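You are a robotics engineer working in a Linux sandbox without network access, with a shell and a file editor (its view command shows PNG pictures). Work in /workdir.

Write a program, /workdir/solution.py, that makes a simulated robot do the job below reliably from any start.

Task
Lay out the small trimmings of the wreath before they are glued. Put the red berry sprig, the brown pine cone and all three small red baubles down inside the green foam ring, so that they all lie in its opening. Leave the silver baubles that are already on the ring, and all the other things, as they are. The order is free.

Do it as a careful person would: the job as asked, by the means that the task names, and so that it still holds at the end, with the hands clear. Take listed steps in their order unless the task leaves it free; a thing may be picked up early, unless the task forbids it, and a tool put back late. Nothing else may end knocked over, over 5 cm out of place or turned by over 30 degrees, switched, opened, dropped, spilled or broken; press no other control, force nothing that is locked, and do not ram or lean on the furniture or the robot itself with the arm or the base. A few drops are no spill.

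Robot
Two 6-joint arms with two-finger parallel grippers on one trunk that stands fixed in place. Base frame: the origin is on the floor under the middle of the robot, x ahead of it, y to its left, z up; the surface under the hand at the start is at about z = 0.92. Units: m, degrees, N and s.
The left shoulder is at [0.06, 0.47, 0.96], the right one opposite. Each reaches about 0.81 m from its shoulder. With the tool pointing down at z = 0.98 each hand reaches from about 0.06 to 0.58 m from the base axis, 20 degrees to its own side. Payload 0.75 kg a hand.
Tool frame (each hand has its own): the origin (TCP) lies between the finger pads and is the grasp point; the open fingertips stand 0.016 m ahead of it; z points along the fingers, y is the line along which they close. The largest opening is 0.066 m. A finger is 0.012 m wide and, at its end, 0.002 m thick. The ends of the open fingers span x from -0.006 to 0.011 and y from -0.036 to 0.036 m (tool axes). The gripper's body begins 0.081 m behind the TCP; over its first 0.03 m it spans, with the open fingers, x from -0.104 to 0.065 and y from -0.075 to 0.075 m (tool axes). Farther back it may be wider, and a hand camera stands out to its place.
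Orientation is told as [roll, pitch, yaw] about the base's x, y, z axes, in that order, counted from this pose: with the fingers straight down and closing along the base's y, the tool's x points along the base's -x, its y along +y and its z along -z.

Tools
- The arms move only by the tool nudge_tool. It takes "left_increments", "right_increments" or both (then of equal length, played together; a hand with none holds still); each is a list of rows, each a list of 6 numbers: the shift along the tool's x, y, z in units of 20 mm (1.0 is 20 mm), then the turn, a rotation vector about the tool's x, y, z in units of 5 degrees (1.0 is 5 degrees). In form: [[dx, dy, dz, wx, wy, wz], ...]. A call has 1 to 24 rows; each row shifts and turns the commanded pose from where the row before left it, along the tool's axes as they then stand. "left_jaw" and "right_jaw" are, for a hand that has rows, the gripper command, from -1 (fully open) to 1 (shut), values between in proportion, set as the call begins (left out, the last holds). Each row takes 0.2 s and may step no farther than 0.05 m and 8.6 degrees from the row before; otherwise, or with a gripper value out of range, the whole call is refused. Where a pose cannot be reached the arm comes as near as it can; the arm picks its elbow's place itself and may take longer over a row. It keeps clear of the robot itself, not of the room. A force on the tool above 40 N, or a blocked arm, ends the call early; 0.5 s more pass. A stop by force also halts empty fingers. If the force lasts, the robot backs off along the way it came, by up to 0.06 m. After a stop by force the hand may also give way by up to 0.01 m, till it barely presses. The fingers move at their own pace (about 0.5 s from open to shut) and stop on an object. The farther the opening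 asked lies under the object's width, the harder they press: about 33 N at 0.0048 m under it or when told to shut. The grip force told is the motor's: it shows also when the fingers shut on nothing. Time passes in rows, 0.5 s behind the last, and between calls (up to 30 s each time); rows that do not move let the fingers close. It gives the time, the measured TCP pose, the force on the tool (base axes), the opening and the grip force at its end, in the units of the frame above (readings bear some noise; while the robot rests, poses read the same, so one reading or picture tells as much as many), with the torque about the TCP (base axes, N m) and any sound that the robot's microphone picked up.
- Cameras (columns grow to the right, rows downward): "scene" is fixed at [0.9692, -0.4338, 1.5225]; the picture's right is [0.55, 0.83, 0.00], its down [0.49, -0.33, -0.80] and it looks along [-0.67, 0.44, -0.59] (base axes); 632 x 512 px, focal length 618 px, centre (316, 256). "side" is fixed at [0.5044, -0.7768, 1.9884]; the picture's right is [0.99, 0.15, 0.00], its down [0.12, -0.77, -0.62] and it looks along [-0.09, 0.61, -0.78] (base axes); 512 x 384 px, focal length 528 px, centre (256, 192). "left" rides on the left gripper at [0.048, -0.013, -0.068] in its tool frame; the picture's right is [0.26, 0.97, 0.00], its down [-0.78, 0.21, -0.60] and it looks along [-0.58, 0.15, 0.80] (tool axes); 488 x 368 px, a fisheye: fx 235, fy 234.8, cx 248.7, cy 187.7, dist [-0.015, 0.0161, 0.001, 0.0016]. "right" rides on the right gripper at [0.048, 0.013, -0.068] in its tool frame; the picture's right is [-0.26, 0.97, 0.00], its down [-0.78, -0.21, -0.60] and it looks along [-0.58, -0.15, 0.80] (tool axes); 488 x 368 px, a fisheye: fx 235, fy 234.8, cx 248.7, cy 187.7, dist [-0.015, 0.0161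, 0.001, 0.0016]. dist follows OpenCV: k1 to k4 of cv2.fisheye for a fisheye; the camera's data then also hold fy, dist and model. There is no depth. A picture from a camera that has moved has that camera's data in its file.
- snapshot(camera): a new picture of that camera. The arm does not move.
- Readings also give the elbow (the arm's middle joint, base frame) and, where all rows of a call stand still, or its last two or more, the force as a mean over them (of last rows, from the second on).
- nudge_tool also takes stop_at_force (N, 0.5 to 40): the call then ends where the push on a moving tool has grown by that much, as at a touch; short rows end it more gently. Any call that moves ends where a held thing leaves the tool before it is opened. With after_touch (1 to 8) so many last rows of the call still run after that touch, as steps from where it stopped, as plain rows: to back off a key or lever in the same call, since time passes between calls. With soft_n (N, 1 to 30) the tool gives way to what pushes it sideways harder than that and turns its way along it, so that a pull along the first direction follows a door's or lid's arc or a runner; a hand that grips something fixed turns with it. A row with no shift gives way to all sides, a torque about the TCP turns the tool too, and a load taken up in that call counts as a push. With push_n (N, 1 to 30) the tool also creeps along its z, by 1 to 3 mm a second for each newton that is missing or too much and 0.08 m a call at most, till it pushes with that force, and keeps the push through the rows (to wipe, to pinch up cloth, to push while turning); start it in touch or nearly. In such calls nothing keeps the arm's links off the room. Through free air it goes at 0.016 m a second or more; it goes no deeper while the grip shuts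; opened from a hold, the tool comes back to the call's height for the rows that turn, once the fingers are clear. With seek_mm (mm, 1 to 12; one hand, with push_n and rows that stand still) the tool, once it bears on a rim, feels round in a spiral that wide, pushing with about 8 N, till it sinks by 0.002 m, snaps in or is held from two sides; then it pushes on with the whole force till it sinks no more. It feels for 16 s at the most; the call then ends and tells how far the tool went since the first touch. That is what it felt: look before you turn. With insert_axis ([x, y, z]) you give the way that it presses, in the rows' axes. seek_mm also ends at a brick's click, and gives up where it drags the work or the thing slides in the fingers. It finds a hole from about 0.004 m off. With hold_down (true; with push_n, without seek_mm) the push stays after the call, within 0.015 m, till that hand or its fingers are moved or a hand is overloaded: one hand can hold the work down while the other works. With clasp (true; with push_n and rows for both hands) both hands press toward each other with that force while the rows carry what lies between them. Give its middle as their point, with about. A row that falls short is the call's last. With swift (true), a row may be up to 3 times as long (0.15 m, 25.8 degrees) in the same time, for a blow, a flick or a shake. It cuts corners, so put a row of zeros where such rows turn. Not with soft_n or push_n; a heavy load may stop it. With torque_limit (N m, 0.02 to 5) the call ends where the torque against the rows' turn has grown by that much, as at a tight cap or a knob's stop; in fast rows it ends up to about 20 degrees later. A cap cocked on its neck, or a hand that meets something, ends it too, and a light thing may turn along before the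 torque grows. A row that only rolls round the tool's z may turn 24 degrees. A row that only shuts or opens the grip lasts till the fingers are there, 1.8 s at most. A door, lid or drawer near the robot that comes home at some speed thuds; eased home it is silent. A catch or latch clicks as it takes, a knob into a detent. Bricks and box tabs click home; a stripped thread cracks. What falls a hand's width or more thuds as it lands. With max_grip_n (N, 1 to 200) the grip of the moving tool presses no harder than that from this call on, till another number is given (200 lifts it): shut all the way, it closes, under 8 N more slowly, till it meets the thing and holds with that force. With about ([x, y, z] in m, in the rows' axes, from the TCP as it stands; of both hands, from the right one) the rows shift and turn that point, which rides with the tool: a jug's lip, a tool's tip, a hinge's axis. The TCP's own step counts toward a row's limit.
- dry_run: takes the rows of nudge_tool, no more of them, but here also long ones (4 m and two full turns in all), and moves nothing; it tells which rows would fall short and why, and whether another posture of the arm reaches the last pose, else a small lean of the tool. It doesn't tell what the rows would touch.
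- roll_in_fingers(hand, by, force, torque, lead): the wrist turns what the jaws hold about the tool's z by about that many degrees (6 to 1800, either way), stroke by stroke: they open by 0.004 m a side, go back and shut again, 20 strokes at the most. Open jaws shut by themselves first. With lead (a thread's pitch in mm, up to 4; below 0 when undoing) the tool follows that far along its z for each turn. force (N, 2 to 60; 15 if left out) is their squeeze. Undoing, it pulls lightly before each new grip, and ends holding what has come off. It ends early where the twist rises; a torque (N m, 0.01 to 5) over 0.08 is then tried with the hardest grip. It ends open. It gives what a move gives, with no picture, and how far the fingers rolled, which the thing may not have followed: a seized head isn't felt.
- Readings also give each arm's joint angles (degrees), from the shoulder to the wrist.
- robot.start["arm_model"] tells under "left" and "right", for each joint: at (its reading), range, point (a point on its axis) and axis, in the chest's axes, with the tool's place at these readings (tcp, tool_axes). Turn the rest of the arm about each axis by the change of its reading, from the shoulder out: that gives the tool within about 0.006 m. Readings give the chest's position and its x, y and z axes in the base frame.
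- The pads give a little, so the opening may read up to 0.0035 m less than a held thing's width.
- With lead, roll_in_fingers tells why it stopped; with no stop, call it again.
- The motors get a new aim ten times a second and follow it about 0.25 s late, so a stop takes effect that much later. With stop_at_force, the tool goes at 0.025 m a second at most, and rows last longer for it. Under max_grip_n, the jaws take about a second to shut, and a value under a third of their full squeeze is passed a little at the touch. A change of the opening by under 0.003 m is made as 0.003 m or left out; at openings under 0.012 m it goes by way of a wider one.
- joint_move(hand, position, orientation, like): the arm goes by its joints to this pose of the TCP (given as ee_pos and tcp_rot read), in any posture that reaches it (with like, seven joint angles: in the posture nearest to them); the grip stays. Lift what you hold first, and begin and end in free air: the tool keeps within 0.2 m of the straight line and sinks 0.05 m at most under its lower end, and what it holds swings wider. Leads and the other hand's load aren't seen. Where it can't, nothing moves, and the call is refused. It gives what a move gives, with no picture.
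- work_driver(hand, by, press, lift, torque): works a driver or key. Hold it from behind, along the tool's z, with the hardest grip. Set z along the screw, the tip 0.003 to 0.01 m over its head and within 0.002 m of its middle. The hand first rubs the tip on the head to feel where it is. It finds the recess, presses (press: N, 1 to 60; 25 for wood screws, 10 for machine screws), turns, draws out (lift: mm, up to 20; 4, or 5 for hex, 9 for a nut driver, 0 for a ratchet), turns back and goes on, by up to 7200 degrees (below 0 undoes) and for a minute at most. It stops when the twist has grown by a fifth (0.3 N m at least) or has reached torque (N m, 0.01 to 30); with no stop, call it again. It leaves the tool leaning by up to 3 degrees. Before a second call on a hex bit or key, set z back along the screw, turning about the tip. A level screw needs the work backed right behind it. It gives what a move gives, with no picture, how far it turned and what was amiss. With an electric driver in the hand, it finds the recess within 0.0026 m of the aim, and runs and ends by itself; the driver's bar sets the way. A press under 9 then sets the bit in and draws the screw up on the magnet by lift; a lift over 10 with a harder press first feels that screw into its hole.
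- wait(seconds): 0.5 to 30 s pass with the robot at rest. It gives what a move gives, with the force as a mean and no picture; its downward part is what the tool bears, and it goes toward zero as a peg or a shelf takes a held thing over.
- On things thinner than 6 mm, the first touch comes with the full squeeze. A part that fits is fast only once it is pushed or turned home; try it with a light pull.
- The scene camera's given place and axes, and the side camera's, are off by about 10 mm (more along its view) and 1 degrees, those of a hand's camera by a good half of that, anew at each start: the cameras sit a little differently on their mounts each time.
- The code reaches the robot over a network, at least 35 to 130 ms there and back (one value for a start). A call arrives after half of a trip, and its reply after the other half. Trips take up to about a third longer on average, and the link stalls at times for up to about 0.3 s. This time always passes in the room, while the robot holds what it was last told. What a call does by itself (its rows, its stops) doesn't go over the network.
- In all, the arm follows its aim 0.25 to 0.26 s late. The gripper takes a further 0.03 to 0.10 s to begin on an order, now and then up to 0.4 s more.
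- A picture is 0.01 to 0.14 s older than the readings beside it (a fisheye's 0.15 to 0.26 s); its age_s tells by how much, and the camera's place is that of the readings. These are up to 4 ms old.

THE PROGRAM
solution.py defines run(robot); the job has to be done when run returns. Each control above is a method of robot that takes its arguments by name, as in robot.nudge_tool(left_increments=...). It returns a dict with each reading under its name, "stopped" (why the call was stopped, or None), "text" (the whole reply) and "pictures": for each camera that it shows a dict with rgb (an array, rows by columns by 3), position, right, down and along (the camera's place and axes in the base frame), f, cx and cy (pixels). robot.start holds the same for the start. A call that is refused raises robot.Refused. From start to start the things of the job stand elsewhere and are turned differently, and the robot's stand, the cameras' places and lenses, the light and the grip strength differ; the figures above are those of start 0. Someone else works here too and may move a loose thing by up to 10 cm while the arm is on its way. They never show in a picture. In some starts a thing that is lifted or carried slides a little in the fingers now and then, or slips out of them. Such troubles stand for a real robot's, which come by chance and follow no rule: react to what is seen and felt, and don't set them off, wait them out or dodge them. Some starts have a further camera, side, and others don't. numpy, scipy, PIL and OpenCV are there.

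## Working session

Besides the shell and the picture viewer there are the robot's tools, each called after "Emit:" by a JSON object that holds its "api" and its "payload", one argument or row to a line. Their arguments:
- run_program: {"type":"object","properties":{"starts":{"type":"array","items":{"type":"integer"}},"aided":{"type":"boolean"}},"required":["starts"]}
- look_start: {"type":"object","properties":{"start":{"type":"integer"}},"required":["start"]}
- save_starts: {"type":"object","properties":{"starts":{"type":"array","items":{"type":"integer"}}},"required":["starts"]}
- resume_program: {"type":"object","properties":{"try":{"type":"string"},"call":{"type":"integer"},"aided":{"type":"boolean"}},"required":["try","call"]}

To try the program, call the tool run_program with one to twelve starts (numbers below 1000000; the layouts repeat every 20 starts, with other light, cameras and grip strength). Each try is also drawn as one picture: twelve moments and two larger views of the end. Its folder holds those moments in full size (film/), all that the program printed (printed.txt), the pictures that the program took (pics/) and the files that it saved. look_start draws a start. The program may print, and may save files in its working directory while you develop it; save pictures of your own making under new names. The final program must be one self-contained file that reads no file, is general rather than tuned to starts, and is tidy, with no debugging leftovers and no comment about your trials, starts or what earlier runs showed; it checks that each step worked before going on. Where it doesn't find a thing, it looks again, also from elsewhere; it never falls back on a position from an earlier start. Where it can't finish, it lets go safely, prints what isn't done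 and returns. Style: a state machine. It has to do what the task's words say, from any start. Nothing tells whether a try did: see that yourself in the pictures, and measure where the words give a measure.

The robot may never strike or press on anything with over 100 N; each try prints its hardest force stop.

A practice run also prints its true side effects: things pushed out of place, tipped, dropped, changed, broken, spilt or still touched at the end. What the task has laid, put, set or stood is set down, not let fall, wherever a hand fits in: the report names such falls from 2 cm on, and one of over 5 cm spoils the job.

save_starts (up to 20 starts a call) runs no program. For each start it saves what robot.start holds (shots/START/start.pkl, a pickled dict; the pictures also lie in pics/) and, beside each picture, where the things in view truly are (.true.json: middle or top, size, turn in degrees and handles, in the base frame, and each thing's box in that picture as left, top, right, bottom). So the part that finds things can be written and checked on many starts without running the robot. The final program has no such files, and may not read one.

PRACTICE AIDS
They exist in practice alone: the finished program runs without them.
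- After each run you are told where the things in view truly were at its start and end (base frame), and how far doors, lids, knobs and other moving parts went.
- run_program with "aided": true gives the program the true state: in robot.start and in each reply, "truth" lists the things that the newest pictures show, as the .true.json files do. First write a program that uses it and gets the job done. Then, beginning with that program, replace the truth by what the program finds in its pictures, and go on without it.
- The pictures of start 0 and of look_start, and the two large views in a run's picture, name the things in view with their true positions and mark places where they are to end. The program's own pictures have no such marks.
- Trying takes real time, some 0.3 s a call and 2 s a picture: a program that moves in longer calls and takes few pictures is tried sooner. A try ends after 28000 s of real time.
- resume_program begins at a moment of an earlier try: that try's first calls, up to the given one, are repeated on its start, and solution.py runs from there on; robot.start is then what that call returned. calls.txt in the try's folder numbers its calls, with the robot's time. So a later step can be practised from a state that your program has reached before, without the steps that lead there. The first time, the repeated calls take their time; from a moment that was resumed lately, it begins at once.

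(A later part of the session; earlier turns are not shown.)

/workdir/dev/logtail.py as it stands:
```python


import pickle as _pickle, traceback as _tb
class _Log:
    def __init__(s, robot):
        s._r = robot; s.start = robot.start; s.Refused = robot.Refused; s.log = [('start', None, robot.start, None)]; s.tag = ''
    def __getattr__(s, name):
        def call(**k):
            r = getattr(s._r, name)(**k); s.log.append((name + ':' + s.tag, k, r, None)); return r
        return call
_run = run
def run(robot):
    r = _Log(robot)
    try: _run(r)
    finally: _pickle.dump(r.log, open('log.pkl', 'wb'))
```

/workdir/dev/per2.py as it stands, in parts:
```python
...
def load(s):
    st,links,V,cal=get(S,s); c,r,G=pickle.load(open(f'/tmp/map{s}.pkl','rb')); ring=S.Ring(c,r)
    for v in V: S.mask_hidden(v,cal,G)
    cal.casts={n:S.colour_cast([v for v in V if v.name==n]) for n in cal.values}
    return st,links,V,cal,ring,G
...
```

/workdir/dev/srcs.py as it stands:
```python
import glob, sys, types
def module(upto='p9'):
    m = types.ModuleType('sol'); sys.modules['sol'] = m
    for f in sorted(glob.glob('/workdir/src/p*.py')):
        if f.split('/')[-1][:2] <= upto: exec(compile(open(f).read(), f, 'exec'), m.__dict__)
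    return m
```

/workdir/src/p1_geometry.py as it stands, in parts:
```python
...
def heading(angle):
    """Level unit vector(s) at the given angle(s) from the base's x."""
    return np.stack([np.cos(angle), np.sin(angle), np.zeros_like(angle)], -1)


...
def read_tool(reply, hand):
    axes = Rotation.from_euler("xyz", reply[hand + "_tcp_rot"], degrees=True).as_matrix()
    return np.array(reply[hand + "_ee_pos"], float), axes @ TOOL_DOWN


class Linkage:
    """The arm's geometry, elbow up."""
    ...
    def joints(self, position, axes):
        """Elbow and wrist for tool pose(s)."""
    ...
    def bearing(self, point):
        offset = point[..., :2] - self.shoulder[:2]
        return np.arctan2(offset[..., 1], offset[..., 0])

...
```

View /workdir/runs/007_start3/film.png

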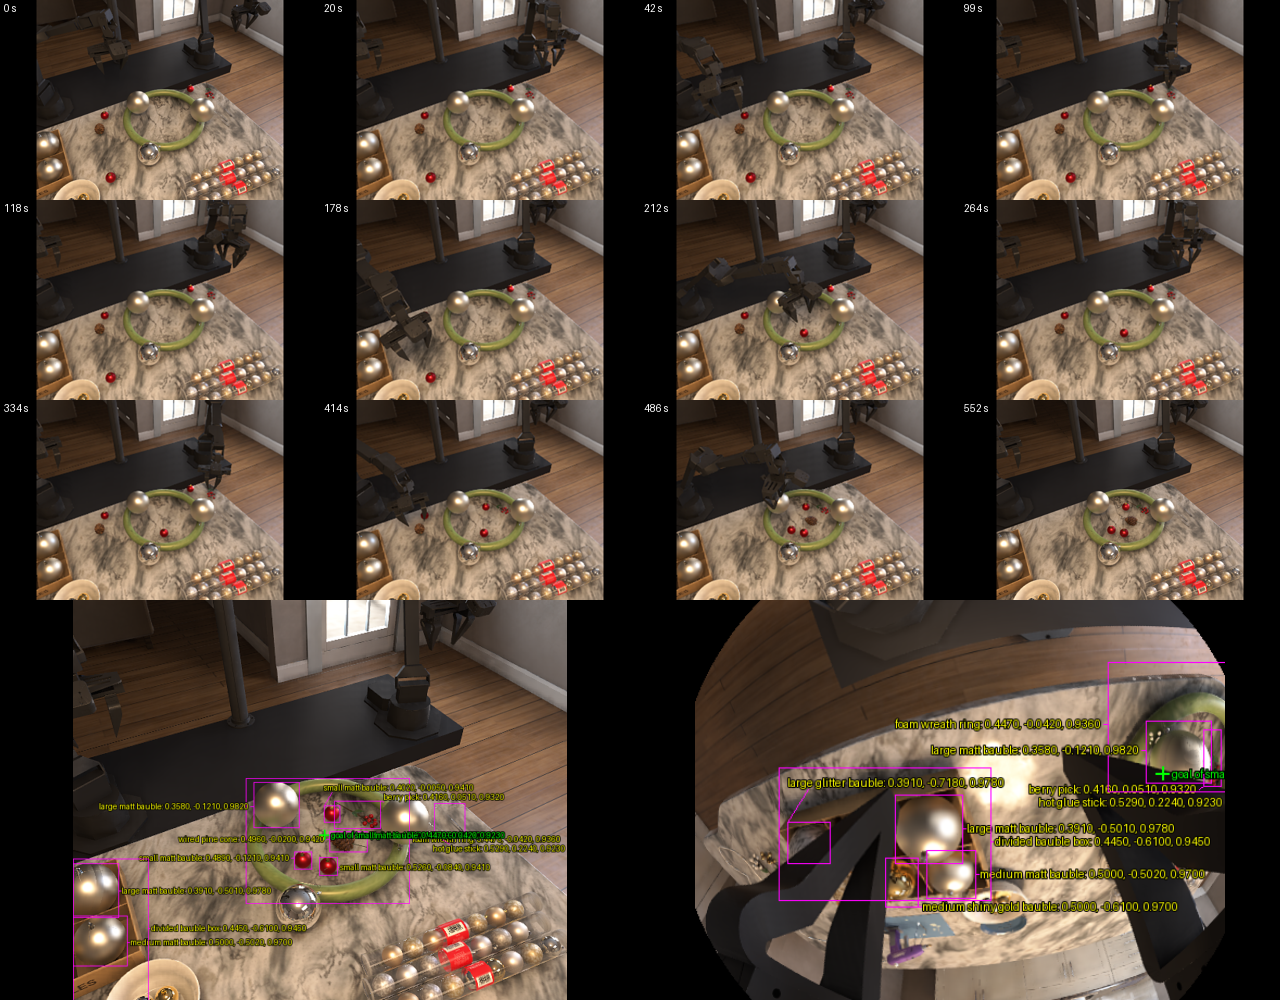

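```bash
cd /workdir/dev && cat > joints.py <<'EOF'
import pickle,sys,numpy as np
from srcs import module
S=module('p2'); from scipy.spatial.transform import Rotation as Rot
def q3(link,p,R):
    e,w=link.joints(p,R); a=e-link.shoulder; b=w-e
    el=lambda v:np.arctan2(v[2],np.hypot(v[0],v[1]))
    out=S.heading(link.bearing(w)); t=np.arctan2(R[2,2],R[:,2]@out)
    return np.degrees([link.bearing(w),el(a),el(b)-el(a),t-el(b)])
def calls(run):
    L=pickle.load(open(f'/workdir/runs/{run}/log.pkl','rb')); st=L[0][2]
    links={h:S.Linkage(st,h) for h in S.HANDS}; cmd={h:S.read_tool(st,h) for h in S.HANDS}
    for name,k,r,_ in L[1:]:
        if not name.startswith('nudge'): continue
        h='left' if 'left_increments' in k else 'right'; p,R=cmd[h]; Q=[q3(links[h],p,R)]; P=[p]
        for row in k[h+'_increments']:
            p=p+R@np.array(row[:3])*.02; R=R@Rot.from_rotvec(np.radians(np.array(row[3:])*5)).as_matrix(); Q.append(q3(links[h],p,R)); P.append(p)
        rp,rR=S.read_tool(r,h); cmd[h]=(p,R) if not r['stopped'] else (rp,rR)
        yield name.split(':')[1],h,links[h],np.array(Q),np.array(P),q3(links[h],rp,rR),rp,rR,r,k
if __name__=='__main__':
  a,b=float(sys.argv[2]),float(sys.argv[3])
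  for tag,h,link,Q,P,q,rp,rR,r,k in calls(sys.argv[1]):
    if a<=r['time_s']<=b and np.abs(Q[-1]-Q[0]).max()>.01:
        F=np.array(r[h+'_ft_force']); out=S.heading(np.radians(q[0]))
        print('%.0f %-8s%s n%2d dq'%(r['time_s'],tag,h[0],len(Q)-3),(Q[-1]-Q[0])[1:].round(1),'last',(Q[-3]-Q[-5])[1:].round(1),'e',(q-Q[-1])[1:].round(1),'el%.0f'%q[2],'dz%.0f'%((rp-P[-1])[2]*1000),'Fr%.0f z%.0f'%(F@out,F[2]),'STOP' if r['stopped'] else '')
EOF
python3 joints.py 007_start3 170 245; python3 joints.py 007_start3 372 392
```

```text
178 APPROACHr n14 dq [ -6.  -16.6  25.6] last [-1.2  0.4  1.1] e [ 0.3 -0.2 -0.5] el-57 dz1 Fr-12 z-3 
180 APPROACHr n 6 dq [-4.9 -3.3  8.1] last [-1.4 -0.6  2. ] e [ 0.5  0.2 -0.2] el-60 dz6 Fr2 z7 
185 GRASP   r n 4 dq [-2.  -0.2  1.7] last [-1.  -0.1  0.8] e [ 0.3  0.1 -0.1] el-60 dz4 Fr-7 z3 
187 GRASP   r n 5 dq [-2.1 -0.6  3. ] last [-0.7 -0.2  1. ] e [ 0.3  0.6 -0.6] el-60 dz6 Fr1 z6 
188 GRASP   r n 3 dq [-1.2 -0.6  1.9] last [-0.9 -0.5  1.4] e [ 0.7  0.  -0.3] el-61 dz6 Fr2 z6 
193 CARRY   r n 5 dq [ 1.9  8.2 -9.6] last [ 0.3  3.6 -3.8] e [-1.2 -0.5  0.1] el-53 dz-15 Fr-5 z-7 
197 CARRY   r n12 dq [ 7.  -6.6 -1.2] last [-0.4  0.6 -0.3] e [-1.1  0.1 -0.2] el-60 dz-10 Fr-7 z-7 
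200 CARRY   r n12 dq [-22.2  35.3 -14.6] last [-3.5  6.4 -3. ] e [ 0.   0.5 -0.3] el-24 dz3 Fr-30 z-9 
202 SET_DOWNr n 3 dq [ 1.9 -9.6  7.7] last [ 1.2 -6.7  5.5] e [-1.9 -0.1 -0.2] el-34 dz-21 Fr34 z4 
204 SET_DOWNr n 3 dq [ 2.3 -7.3  7.2] last [ 1.6 -5.3  5.2] e [-2.   0.6 -0.5] el-41 dz-18 Fr25 z2 
205 SET_DOWNr n 3 dq [-0.  -0.4  0.2] last [-0.  -0.3  0.2] e [-1.8  0.4 -0.2] el-41 dz-16 Fr29 z4 
206 SET_DOWNr n 3 dq [-0.2  0.1 -0.3] last [-0.2  0.1 -0.2] e [-1.6  0.3 -0.1] el-41 dz-15 Fr-17 z-6 STOP
211 SET_DOWNr n 8 dq [ -5.1  28.1 -22.8] last [-1.7  6.2 -4.4] e [ 0.5  0.5 -0.1] el-13 dz9 Fr-26 z-9 
214 SET_DOWNr n 3 dq [ 12.3 -15.4   2.5] last [ 7.  -7.  -0.7] e [-1.4 -0.   0.2] el-28 dz-14 Fr33 z11 
221 APPROACHr n22 dq [ 26.  -18.5 -24.2] last [-1.   1.9 -1.4] e [-0.8  1.   0.8] el-46 dz-0 Fr9 z7 
225 APPROACHl n16 dq [-27.1  13.7  -5.5] last [-4.   5.6 -2.4] e [-0.4  0.   0. ] el-34 dz-3 Fr-27 z-11 
228 APPROACHl n 5 dq [  6.2 -21.4  15.1] last [ 1.5 -6.3  4.8] e [-2.2 -0.   0.1] el-55 dz-16 Fr25 z3 
233 GRASP   l n 3 dq [ 2.8 -3.8  3. ] last [ 2.1 -2.8  2.2] e [-2.6  1.  -0.6] el-58 dz-14 Fr25 z3 
235 GRASP   l n 5 dq [ 1.6 -6.9  5.6] last [ 0.5 -2.3  1.9] e [-2.2  0.2 -0. ] el-66 dz-14 Fr22 z1 
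237 GRASP   l n 3 dq [-0.2 -1.9  1.8] last [-0.2 -1.4  1.3] e [-1.8  0.4 -0.1] el-68 dz-11 Fr18 z2 
238 GRASP   l n 3 dq [-0.4 -0.1  0.1] last [-0.3 -0.1  0.1] e [-1.4  0.1 -0.1] el-68 dz-9 Fr0 z-4 
240 GRASP   l n 3 dq [-0.4  0.3 -0.1] last [-0.3  0.2 -0. ] e [-1.  -0.  -0.4] el-68 dz-7 Fr-11 z-3 STOP
244 RECOVER l n 8 dq [  1.7  15.5 -17.3] last [-0.1  3.1 -2.9] e [-1.4 -0.4  0. ] el-53 dz-12 Fr-1 z-9 
376 CARRY   l n 6 dq [  4.3   8.  -11.1] last [ 0.8  2.5 -3.3] e [-0.9 -0.2 -0.2] el-90 dz-8 Fr-0 z-10 
380 CARRY   l n16 dq [-35.7  54.  -20. ] last [-2.2  3.5 -1.3] e [ 0.4  0.7 -0.6] el-35 dz8 Fr-29 z-9 
382 SET_DOWNl n 3 dq [ 0.4 -4.5  4.1] last [ 0.3 -3.6  3.3] e [ 0.   2.  -1.3] el-38 dz11 Fr6 z7 
384 SET_DOWNl n 7 dq [-0.4 -5.7  5.4] last [-0.2 -1.   1. ] e [ 0.3  1.  -0.6] el-45 dz9 Fr10 z6 
386 SET_DOWNl n 3 dq [-0.3 -1.3  1.6] last [-0.2 -1.   1.2] e [ 0.8  0.9 -0.4] el-46 dz13 Fr4 z7 
387 SET_DOWNl n 3 dq [-0.4  0.1 -0.1] last [-0.3  0.  -0.1] e [ 0.7  1.6 -1.5] el-46 dz16 Fr-23 z-5 STOP
392 SET_DOWNl n 8 dq [ -3.7  25.  -21.6] last [-1.8  6.3 -4.5] e [-2.6  5.9 -3.9] el-15 dz5 Fr-30 z-11 
```

```bash
cd /workdir && cat build.sh && wc -l src/* dev/* && cat src/p1_geometry.py
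```

```text
#!/bin/bash
# usage: build.sh [dev]
cd /workdir
if [ "$1" = dev ]; then cat src/p[1-6]_*.py dev/logtail.py > solution.py; else cat src/p[1-6]_*.py > solution.py; fi
python3 -c "import solution" && wc -l solution.py
     201 src/p1_geometry.py
     252 src/p2_calibration.py
     356 src/p3_perception.py
     328 src/p4_planner.py
      83 src/p5_rig.py
     232 src/p6_job.py
    7188 dev/a.png
    9750 dev/b.png
      55 dev/base.py
      26 dev/cache.py
      27 dev/cal.py
      24 dev/cam.py
      25 dev/col.py
    1010 dev/errs.pkl
      18 dev/errs.py
      47 dev/feas.py
      25 dev/fit.py
   12601 dev/hands.png
      24 dev/joints.py
      15 dev/lg.py
      15 dev/logtail.py
       6 dev/m2.py
      13 dev/mont.py
      25 dev/ortho.py
      10 dev/per1.py
      27 dev/per2.py
      37 dev/plan.py
      18 dev/probe_survey.py
      16 dev/prof.py
      56 dev/reg.py
   11682 dev/scene_0.png
   11165 dev/scene_12.png
   10831 dev/scene_16.png
   12133 dev/scene_4.png
   11123 dev/scene_8.png
       9 dev/show.py
       6 dev/srcs.py
      11 dev/tab.py
      51 dev/tipfit.py
      14 dev/tips.py
      16 dev/truth.py
   89551 total
"""Lay the berry sprig, the pine cone and the three red baubles inside the foam ring.

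The hands first survey the table. Matching the table's grain between all pictures calibrates
the cameras and the arms, so that things and hands are known in one frame. Each trimming is then
found, taken, carried and set down by a plan that keeps the hand clear of everything else.
"""
from dataclasses import dataclass, field
from enum import Enum, auto

import cv2
import numpy as np
from scipy import ndimage
from scipy.optimize import least_squares, minimize
from scipy.spatial.transform import Rotation

HANDS = ("left", "right")
TABLE_Z = 0.92
UP = np.array([0.0, 0.0, 1.0])
TOOL_DOWN = np.diag([-1.0, 1.0, -1.0])
PAD = np.array([0.0025, 0.0, 0.0])          # middle of the finger pads, tool frame
TIP_Z = 0.016
FULL_OPENING = 0.066


# ---------------------------------------------------------------------------- geometry

def unit(v):
    return v / (np.linalg.norm(v, axis=-1, keepdims=True) + 1e-12)


def norm(v):
    return np.linalg.norm(v, axis=-1)


def wrap(angle):
    return (angle + np.pi) % (2 * np.pi) - np.pi


def heading(angle):
    """Level unit vector(s) at the given angle(s) from the base's x."""
    return np.stack([np.cos(angle), np.sin(angle), np.zeros_like(angle)], -1)


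def turn(rotvec):
    return Rotation.from_rotvec(rotvec).as_matrix()


def blur(image, sigma):
    return cv2.GaussianBlur(image.astype(np.float32), (0, 0), sigma)


def sample(image, uv, outside=0.0):
    """Bilinear look-up of a one-channel picture at pixel positions of any shape."""
    return ndimage.map_coordinates(image, [uv[..., 1], uv[..., 0]], order=1, cval=outside)


def axes_of(pose):
    """Tool axes of pose(s) [x, y, z, lean x, lean y, yaw]: the hand, pointing down, is turned
    by yaw, and its fingers then lean toward the lean vector by that vector's length."""
    pose = np.asarray(pose)
    flat = pose.reshape(-1, 6)
    lean = np.stack([flat[:, 4], -flat[:, 3], np.zeros(len(flat))], -1)
    axes = turn(lean) @ turn(flat[:, 5:] * UP) @ TOOL_DOWN
    return axes.reshape(pose.shape[:-1] + (3, 3))


def pose_of(position, axes, near_yaw):
    """Inverse of axes_of, with the yaw taken within half a turn of near_yaw."""
    along = axes[:, 2]
    lean = unit(along[:2]) * np.arccos(np.clip(-along[2], -1, 1))
    level = turn([-lean[1], lean[0], 0.0]) @ axes @ TOOL_DOWN
    yaw = near_yaw + wrap(np.arctan2(level[1, 0], level[0, 0]) - near_yaw)
    return np.r_[position, lean, yaw]


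def read_tool(reply, hand):
    axes = Rotation.from_euler("xyz", reply[hand + "_tcp_rot"], degrees=True).as_matrix()
    return np.array(reply[hand + "_ee_pos"], float), axes @ TOOL_DOWN


class Linkage:
    """The arm's geometry, elbow up."""

    def __init__(self, start, hand):
        model = start["arm_model"][hand]
        shoulder, elbow, wrist = (np.array(model["point"][i]) for i in (1, 3, 5))
        self.shoulder = shoulder + start["chest position"]
        self.side = np.sign(self.shoulder[1])
        self.upper, self.fore = norm(elbow - shoulder), norm(wrist - elbow)
        self.hand = norm(np.array(model["tcp"]) - wrist)
        self.reach = self.upper + self.fore

    def joints(self, position, axes):
        """Elbow and wrist for tool pose(s)."""
        wrist = position - self.hand * axes[..., 2]
        span = np.minimum(norm(wrist - self.shoulder), self.reach)[..., None]
        out = unit(wrist - self.shoulder)
        rise = unit(UP - out * out[..., 2:])
        base = (span ** 2 + self.upper ** 2 - self.fore ** 2) / (2 * span)
        height = np.sqrt(np.maximum(self.upper ** 2 - base ** 2, 0))
        return self.shoulder + base * out + height * rise, wrist

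    def screws(self, position, axes):
        """Axis and a point on it for each of the six joints."""
        elbow, wrist = self.joints(position, axes)
        level = unit(np.cross(UP, wrist - self.shoulder))
        forearm = unit(wrist - elbow)
        return [(UP, self.shoulder), (level, self.shoulder), (level, elbow), (forearm, wrist),
                (unit(np.cross(forearm, axes[:, 2])), wrist), (axes[:, 2], wrist)]

    def bearing(self, point):
        offset = point[..., :2] - self.shoulder[:2]
        return np.arctan2(offset[..., 1], offset[..., 0])

    def pull_in(self, position, axes, spare):
        """Shift position(s) level toward the shoulder till that much reach is to spare."""
        offset = position - self.hand * axes[..., 2] - self.shoulder
        room = np.sqrt(np.maximum((self.reach - spare) ** 2 - offset[..., 2] ** 2, 0.01))
        excess = np.maximum(norm(offset[..., :2]) - room, 0)
        return position - excess[..., None] * unit(offset * [1, 1, 0])


class Camera:
    """A pinhole or fisheye lens at a place; the axes' columns are right, down and along."""

    def __init__(self, lens, position, axes):
        self.lens, self.position, self.axes = lens, position, axes
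        self.focal = np.array([lens["f"], lens.get("fy", lens["f"])])
        self.centre = np.array([lens["cx"], lens["cy"]])
        self.dist = lens.get("dist")

    def _stretch(self, angle):
        k, square = self.dist, angle * angle
        return 1 + square * (k[0] + square * (k[1] + square * (k[2] + square * k[3])))

    def project(self, points):
        local = (points - self.position) @ self.axes
        if self.dist is None:
            flat = local[..., :2] / np.maximum(local[..., 2:], 1e-3)
        else:
            radius = np.hypot(local[..., 0], local[..., 1]) + 1e-12
            angle = np.arctan2(radius, local[..., 2])
            flat = local[..., :2] * (angle * self._stretch(angle) / radius)[..., None]
        return flat * self.focal + self.centre

    def local_rays(self, uv):
        flat = (uv - self.centre) / self.focal
        if self.dist is None:
            return unit(np.concatenate([flat, np.ones_like(flat[..., :1])], -1))
        radius = norm(flat)[..., None]
        angle = radius
        for _ in range(5):
            angle = radius / self._stretch(angle)
        return np.concatenate([unit(flat) * np.sin(angle), np.cos(angle)], -1)

    def land(self, local_rays, height):
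        """Where rays, given in the camera's axes, meet a level plane."""
        rays = local_rays @ self.axes.T
        return self.position + rays * (height - self.position[2]) / np.minimum(rays[..., 2:], -1e-3)

    def hit(self, uv, height):
        return self.land(self.local_rays(uv), height)

    def spokes(self, centres, shape, count):
        """Vectors from the centre(s) of an ellipsoid to its outline as seen from here.

        The shape is the matrix that turns a unit sphere into the ellipsoid."""
        offset = (centres - self.position) @ np.linalg.inv(shape).T
        across = unit(np.cross(offset, self.axes[:, 1]))[..., None, :]
        angle = np.arange(count)[:, None] * 2 * np.pi / count
        spokes = across * np.cos(angle) + np.cross(unit(offset)[..., None, :], across) * np.sin(angle)
        return spokes @ shape.T / np.sqrt(np.maximum(1 - norm(offset) ** -2.0, 0.05))[..., None, None]


class Grid:
    """Square cells over the part of the table that the arms can work on."""
    LOW, HIGH = np.array([0.15, -0.72]), np.array([0.95, 0.66])

    def __init__(self, step):
        self.step = step
        x, y = (np.arange(low, high, step) for low, high in zip(self.LOW, self.HIGH))
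        self.xy = np.stack(np.meshgrid(x, y, indexing="ij"), -1)
        self.shape = self.xy.shape[:2]

    def points(self, height):
        return np.dstack([self.xy, np.full(self.shape, height)])

    def look_up(self, values, points):
        index = np.rint((points[..., :2] - self.LOW) / self.step).astype(int)
        return values[np.clip(index[..., 0], 0, self.shape[0] - 1),
                      np.clip(index[..., 1], 0, self.shape[1] - 1)]


COARSE, FINE = Grid(0.003), Grid(0.0015)


def finger_corners(opening, side):
    """Corners of one finger's convex hull in the tool frame."""
    return np.array([[PAD[0] + x, side * (opening / 2 + y), z]
                     for half, thick, z in ((0.006, 0.002, TIP_Z), (0.029, 0.028, -0.048))
                     for x in (-half, half) for y in (0.0, thick)])
```

```bash
cd /workdir && cat src/p5_rig.py src/p6_job.py dev/logtail.py
```

```text
# ---------------------------------------------------------------------------- motion

TRAVEL, CARRY, CREEP = 0.15, 0.09, 0.04     # top speeds, m/s


class Rig:
    """The robot, its newest readings, and the pose that each arm was last told."""
    ROW_TIME, ROW_TURN, MOVING_ROWS, STILL_ROWS = 0.2, np.radians(7), 22, 2

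    def __init__(self, robot):
        self.robot, self.reply = robot, robot.start
        self.links = {hand: Linkage(robot.start, hand) for hand in HANDS}
        self.fixed_cameras = [name for name in robot.start["pictures"] if name not in HANDS]
        self.calibration = Calibration(self.links, [*self.fixed_cameras, *HANDS])
        self.commands = {hand: read_tool(robot.start, hand) for hand in HANDS}

    def _true_pose(self, hand, position, axes):
        position, axes = self.calibration.true_tool(hand, position, axes)
        link = self.links[hand]
        return pose_of(position, axes, link.bearing(link.joints(position, axes)[1]))

    def pose(self, hand):
        return self._true_pose(hand, *read_tool(self.reply, hand))

    def aim(self, hand):
        return self._true_pose(hand, *self.commands[hand])

    def lag(self, hand):
        """How far the soft arm rests short of its command."""
        return self.aim(hand) - self.pose(hand)

    def opening(self, hand):
        return self.reply[hand + "_grip_width"]

    def look(self, name):
        view = View(name, self.robot.snapshot(camera=name)["pictures"][name], self.reply, self.links)
        self.calibration.place([view])
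        return view

    def _send(self, hand, poses, opening=None, **options):
        """Play one row for each pose and come to rest; returns whether all rows were played."""
        rows, (last_position, last_axes) = [], self.commands[hand]
        for pose in poses:
            position, axes = self.calibration.reading_for(hand, pose[:3], axes_of(pose))
            position = self.links[hand].pull_in(position, axes, 0.003)
            rotation = Rotation.from_matrix(last_axes.T @ axes).as_rotvec(degrees=True)
            rows.append([*((position - last_position) @ last_axes / 0.02).tolist(), *(rotation / 5).tolist()])
            last_position, last_axes = position, axes
        options[hand + "_increments"] = rows + [[0.0] * 6] * self.STILL_ROWS
        if opening is not None:
            options[hand + "_jaw"] = float(np.clip(1 - 2 * opening / FULL_OPENING, -1, 1))
        self.reply = self.robot.nudge_tool(**options)
        whole = not self.reply["stopped"] and not any("out of reach" in key for key in self.reply)
        self.commands[hand] = (last_position, last_axes) if whole else read_tool(self.reply, hand)
        return whole

    def glide(self, hand, waypoints, speed, **options):
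        """Lead the command through the waypoints, easing in and out."""
        path = np.vstack([self.aim(hand), waypoints])
        steps = np.diff(path, axis=0)
        marks = np.cumsum(np.r_[0, np.maximum(norm(steps[:, :3]) / (speed * self.ROW_TIME),
                                              norm(steps[:, 3:]) / self.ROW_TURN) + 1e-6])
        calls = int(np.ceil(1.5 * marks[-1] / self.MOVING_ROWS))
        share = np.linspace(0, 1, max(3, int(np.ceil(1.5 * marks[-1] / calls))) + 1)[1:]
        for call in range(calls):
            at = (call + share ** 2 * (3 - 2 * share)) * marks[-1] / calls
            if not self._send(hand, np.stack([np.interp(at, marks, column) for column in path.T], 1), **options):
                return False
        return True

    def settle(self, hand, pose, tolerance, tries, **options):
        """Creep to a pose, leading the command by what the arm lags."""
        for _ in range(tries):
            if norm((pose - self.pose(hand))[:3]) < tolerance:
                break
            if not self.glide(hand, pose + self.lag(hand), CREEP, **options):
                return False
        return True

    def set_jaws(self, hand, opening, **options):
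        return self._send(hand, [self.aim(hand)] * 3, opening, **options)


# ---------------------------------------------------------------------------- the job

class State(Enum):
    SURVEY = auto()
    CHOOSE = auto()
    APPROACH = auto()
    GRASP = auto()
    CARRY = auto()
    SET_DOWN = auto()
    RECOVER = auto()
    CHECK = auto()
    FINISH = auto()


class Job:
    """The state machine: each state is a method that returns the next state."""
    MOST_SURVEYS, MOST_MOVES = 12, 40
    GRIP_FORCE, TOUCH_FORCE = 12, 10
    SAG = np.array([0, 0, 0.015, 0, 0, 0])
    # Where each hand looks: offset from the ring (y to its own side), height, twist, least tilt.
    LOOKS = (((-0.06, 0.28), 1.14, 0.0, 0), ((0.0, 0.25), 1.13, -1.1, 0),
             ((0.12, 0.26), 1.13, 0.6, 24), ((0.0, 0.04), 1.17, 0.0, 0))

    def __init__(self, robot):
        self.rig = Rig(robot)
        self.table = self.planner = self.move = self.reference = None
        self.calibrated = self.fresh = False
        self.surveys = self.moves = 0
        self.random = np.random.default_rng(0)

    def run(self):
        state = State.SURVEY
        while state is not State.FINISH:
            self.rig.robot.tag = state.name
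            print('%.0f' % self.rig.reply['time_s'], state.name)
            state = getattr(self, state.name.lower())()
        self.finish()

    # ---- helpers

    def note(self, what, pose=None):
        rig, hand = self.rig, self.move.hand
        e = (rig.pose(hand) - pose) if pose is not None else np.zeros(6)
        print('     ', what, 'err', np.round(e[:3] * 1000, 1), np.degrees(e[3:]).round(0), 'lag', np.round(rig.lag(hand)[:3] * 1000), 'F', rig.reply[hand + '_ft_force'],
              'w', rig.opening(hand), rig.reply[hand + '_finger_force'], rig.reply['stopped'] or '')

    def travel(self, hand, goal):
        """Take the empty hand to a pose, over all that is known to be in the way."""
        path = [goal] if self.planner is None else [*self.planner.route(hand, self.rig.pose(hand), goal, 0.045), goal]
        return self.rig.glide(hand, path, TRAVEL)

    def park(self, hand):
        pose = np.array([0.22, 0.40 * self.rig.links[hand].side, 1.17, 0, 0, 0])
        if norm((self.rig.pose(hand) - pose)[:3]) > 0.05:
            self.travel(hand, pose)

    def park_others(self, hand=None):
        for other in HANDS:
            if other != hand:
                self.park(other)

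    def look_closely(self, hand):
        """Take a picture with the hand's camera; returns the trimmings that it shows."""
        view = self.rig.look(hand)
        mask_hidden(view, self.rig.calibration, self.table.globes)
        self.rig.calibration.refine(view, self.reference)
        return self.table.update(view)

    def outside(self):
        return [thing for thing in self.table.things if self.table.ring.room(thing.spheres()[:-2 if thing.kind is CONE else None]) < -0.006]

    def all_found(self):
        return len(self.table.things) == sum(kind.count for kind in KINDS)

    def holding(self):
        kind = self.move.thing.kind
        return kind.least_width < self.rig.opening(self.move.hand) < kind.opening - 0.003

    # ---- states

    def survey(self):
        """Look at the table from all sides, calibrate once, and map what is on it."""
        if self.surveys == self.MOST_SURVEYS:
            return State.FINISH
        rig, spread = self.rig, 0.04 * bool(self.surveys)
        self.surveys += 1
        self.park_others()
        views = [rig.look(name) for name in rig.fixed_cameras]
        ring = find_ring(views, {view.name: colour_cast([view]) for view in views})
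        middle = np.r_[(0.5, 0.0) if ring is None else ring.centre[:2], TABLE_Z]
        for hand in HANDS:
            link = rig.links[hand]
            self.park_others(hand)
            for (x, y), height, twist, tilt in self.LOOKS:
                point = middle + [x, y * link.side, 0] + self.random.uniform(-spread, spread, 3) * [1, 1, 0]
                self.travel(hand, look_pose(link, point, height, twist * link.side, tilt))
                views.append(rig.look(hand))
        self.calibrated = self.calibrated or rig.calibration.survey(views)
        table = Table(views, rig.calibration) if self.calibrated else None
        if table is None or table.ring is None:
            return State.SURVEY
        self.table, self.planner, self.fresh = table, Planner(rig.links, table), True
        self.reference = views[0]
        print('   ', [(t.kind.name[0], t.centre[:2].round(3).tolist(), round(np.degrees(t.yaw))) for t in table.things], table.ring.centre.round(3), len(table.globes))
        return State.CHOOSE

    def choose(self):
        """Pick the next move."""
        outside = self.outside()
        if not self.all_found() and not (self.fresh and outside):
            return State.SURVEY
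        if not outside:
            return State.CHECK
        if self.moves == self.MOST_MOVES:
            return State.FINISH
        self.moves += 1
        self.move = m = self.planner.next_move(outside)
        if m: print('   ', m.hand, m.thing.kind.name, m.thing.centre[:2].round(3), '->', m.point[:2].round(3), 'grip', np.degrees(GRIPS[m.grip]), 'cost %.2f' % m.cost)
        return State.SURVEY if self.move is None else State.APPROACH

    def approach(self):
        """Come near the thing in two steps, and find it again at each."""
        rig, move, thing = self.rig, self.move, self.move.thing
        hand, link = move.hand, self.rig.links[move.hand]
        self.park_others(hand)
        self.fresh = False
        for distance in (0.11, 0.05):
            pose = backed(link, move.pick, distance)
            arrived = self.travel(hand, pose) if distance > 0.1 else rig.glide(hand, pose, CARRY)
            self.note('hover', pose)
            centre, yaw = thing.centre, thing.yaw
            if not arrived or thing not in self.look_closely(hand):
                print('    not seen')
                return State.RECOVER
            turned = wrap(thing.yaw - yaw) if thing.kind is SPRIG else wrap(2 * (thing.yaw - yaw)) / 2
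            print('      seen', np.round((thing.centre - centre)[:2] * 1000, 1), round(np.degrees(turned)))
            if thing.kind is BAUBLE:
                turned = 0.0
            if norm(thing.centre - centre) > 0.02 or abs(turned) > 0.4 or not self.planner.follow(move, turned):
                rig.glide(hand, backed(link, pose, 0.11 - distance) + self.SAG, CARRY)
                return State.CHOOSE
        return State.GRASP

    def grasp(self):
        """Lower the open fingers round the thing and shut them."""
        rig, move = self.rig, self.move
        hand, link, kind = move.hand, self.rig.links[move.hand], self.move.thing.kind
        rig.set_jaws(hand, kind.opening)
        for distance, tolerance, tries in ((0.035, 0.003, 2), (0.012, 0.002, 1), (0.0, 0.002, 3)):
            ok = rig.settle(hand, backed(link, move.pick, distance), tolerance, tries, stop_at_force=self.TOUCH_FORCE)
            self.note('down', backed(link, move.pick, distance))
            if not ok:
                return State.RECOVER
        rig.set_jaws(hand, 0.0, max_grip_n=self.GRIP_FORCE)
        self.note('shut', move.pick)
        return State.CARRY if self.holding() else State.RECOVER

    def carry(self):
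        """Lift the thing and take it to above its place."""
        rig, move, thing = self.rig, self.move, self.move.thing
        hand, link = move.hand, self.rig.links[move.hand]
        start = rig.pose(hand)
        spheres = thing.spheres()
        load = np.c_[(spheres[:, :3] - start[:3]) @ axes_of(start), spheres[:, 3]]
        move.place[2] = start[2]
        self.table.things.remove(thing)
        path = self.planner.route(hand, start, move.place, 0.025, load, 0.04)
        print('      path z', np.round((path[::2, 2] - start[2]) * 1000))
        lift = raised(link, start, np.linspace(0.2, 1, 5) * (path[0, 2] - start[2])) + self.SAG
        for waypoints in (lift, path[1:] + self.SAG):
            ok = rig.glide(hand, waypoints, CARRY)
            self.note('carry', waypoints[-1] - self.SAG)
            rig.look(hand)
            if not ok or not self.holding():
                return State.RECOVER
        return State.SET_DOWN

    def set_down(self):
        """Lower the thing till it stands, let go, and see that it stays."""
        rig, move, thing = self.rig, self.move, self.move.thing
        hand, link = move.hand, self.rig.links[move.hand]
        heights = np.linspace(rig.pose(hand)[2] - move.place[2], 0.035, 5)[1:]
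        ok = rig.glide(hand, raised(link, move.place, heights), CARRY)
        self.note('above', raised(link, move.place, 0.035))
        for height, tolerance, tries in ((0.012, 0.003, 2), (0.0, 0.0015, 3)):
            ok = ok and self.holding() and rig.settle(hand, raised(link, move.place, height), tolerance, tries, stop_at_force=self.TOUCH_FORCE)
            self.note('down', raised(link, move.place, height))
        if not self.holding():
            return State.RECOVER
        rig.set_jaws(hand, rig.opening(hand) + RELEASE_GAP + 0.002)
        self.note('open', move.place)
        pose = rig.pose(hand)
        rig.glide(hand, raised(link, pose, np.linspace(0.02, 0.08, 4)) + self.SAG, CARRY)
        thing.centre, thing.yaw, thing.blur = move.point, move.yaw, 1.0
        thing.relays += norm(move.point - self.table.ring.centre) > self.table.ring.radius
        self.table.things.append(thing)
        rig.set_jaws(hand, FULL_OPENING)
        self.travel(hand, backed(link, move.place, 0.14))
        seen = self.look_closely(hand)
        print('      placed', thing in seen, np.round((thing.centre - move.point)[:2] * 1000), round(np.degrees(wrap(thing.yaw - move.yaw))), len(self.table.things))
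        return State.CHOOSE

    def recover(self):
        """Open the hand, draw it up and look again."""
        rig, hand = self.rig, self.move.hand
        link = rig.links[hand]
        rig.set_jaws(hand, self.move.thing.kind.opening)
        rig.glide(hand, raised(link, rig.pose(hand), np.linspace(0.02, 0.08, 4)) + self.SAG, CARRY)
        rig.set_jaws(hand, FULL_OPENING)
        return State.SURVEY

    def check(self):
        """See in new pictures that all the trimmings lie in the ring."""
        if self.fresh:
            return State.FINISH
        return State.SURVEY

    def finish(self):
        self.park_others()
        inside = [] if self.table is None else [thing for thing in self.table.things if thing not in self.outside()]
        for kind in KINDS:
            missing = kind.count - sum(thing.kind is kind for thing in inside)
            if missing:
                print(f"Not done: {missing} x {kind.name} not seen inside the ring.")
        if len(inside) == sum(kind.count for kind in KINDS):
            print("Done: all five trimmings lie inside the ring.")


def run(robot):
    Job(robot).run()


import pickle as _pickle, traceback as _tb
class _Log:
    def __init__(s, robot):
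        s._r = robot; s.start = robot.start; s.Refused = robot.Refused; s.log = [('start', None, robot.start, None)]; s.tag = ''
    def __getattr__(s, name):
        def call(**k):
            r = getattr(s._r, name)(**k); s.log.append((name + ':' + s.tag, k, r, None)); return r
        return call
_run = run
def run(robot):
    r = _Log(robot)
    try: _run(r)
    finally: _pickle.dump(r.log, open('log.pkl', 'wb'))
```

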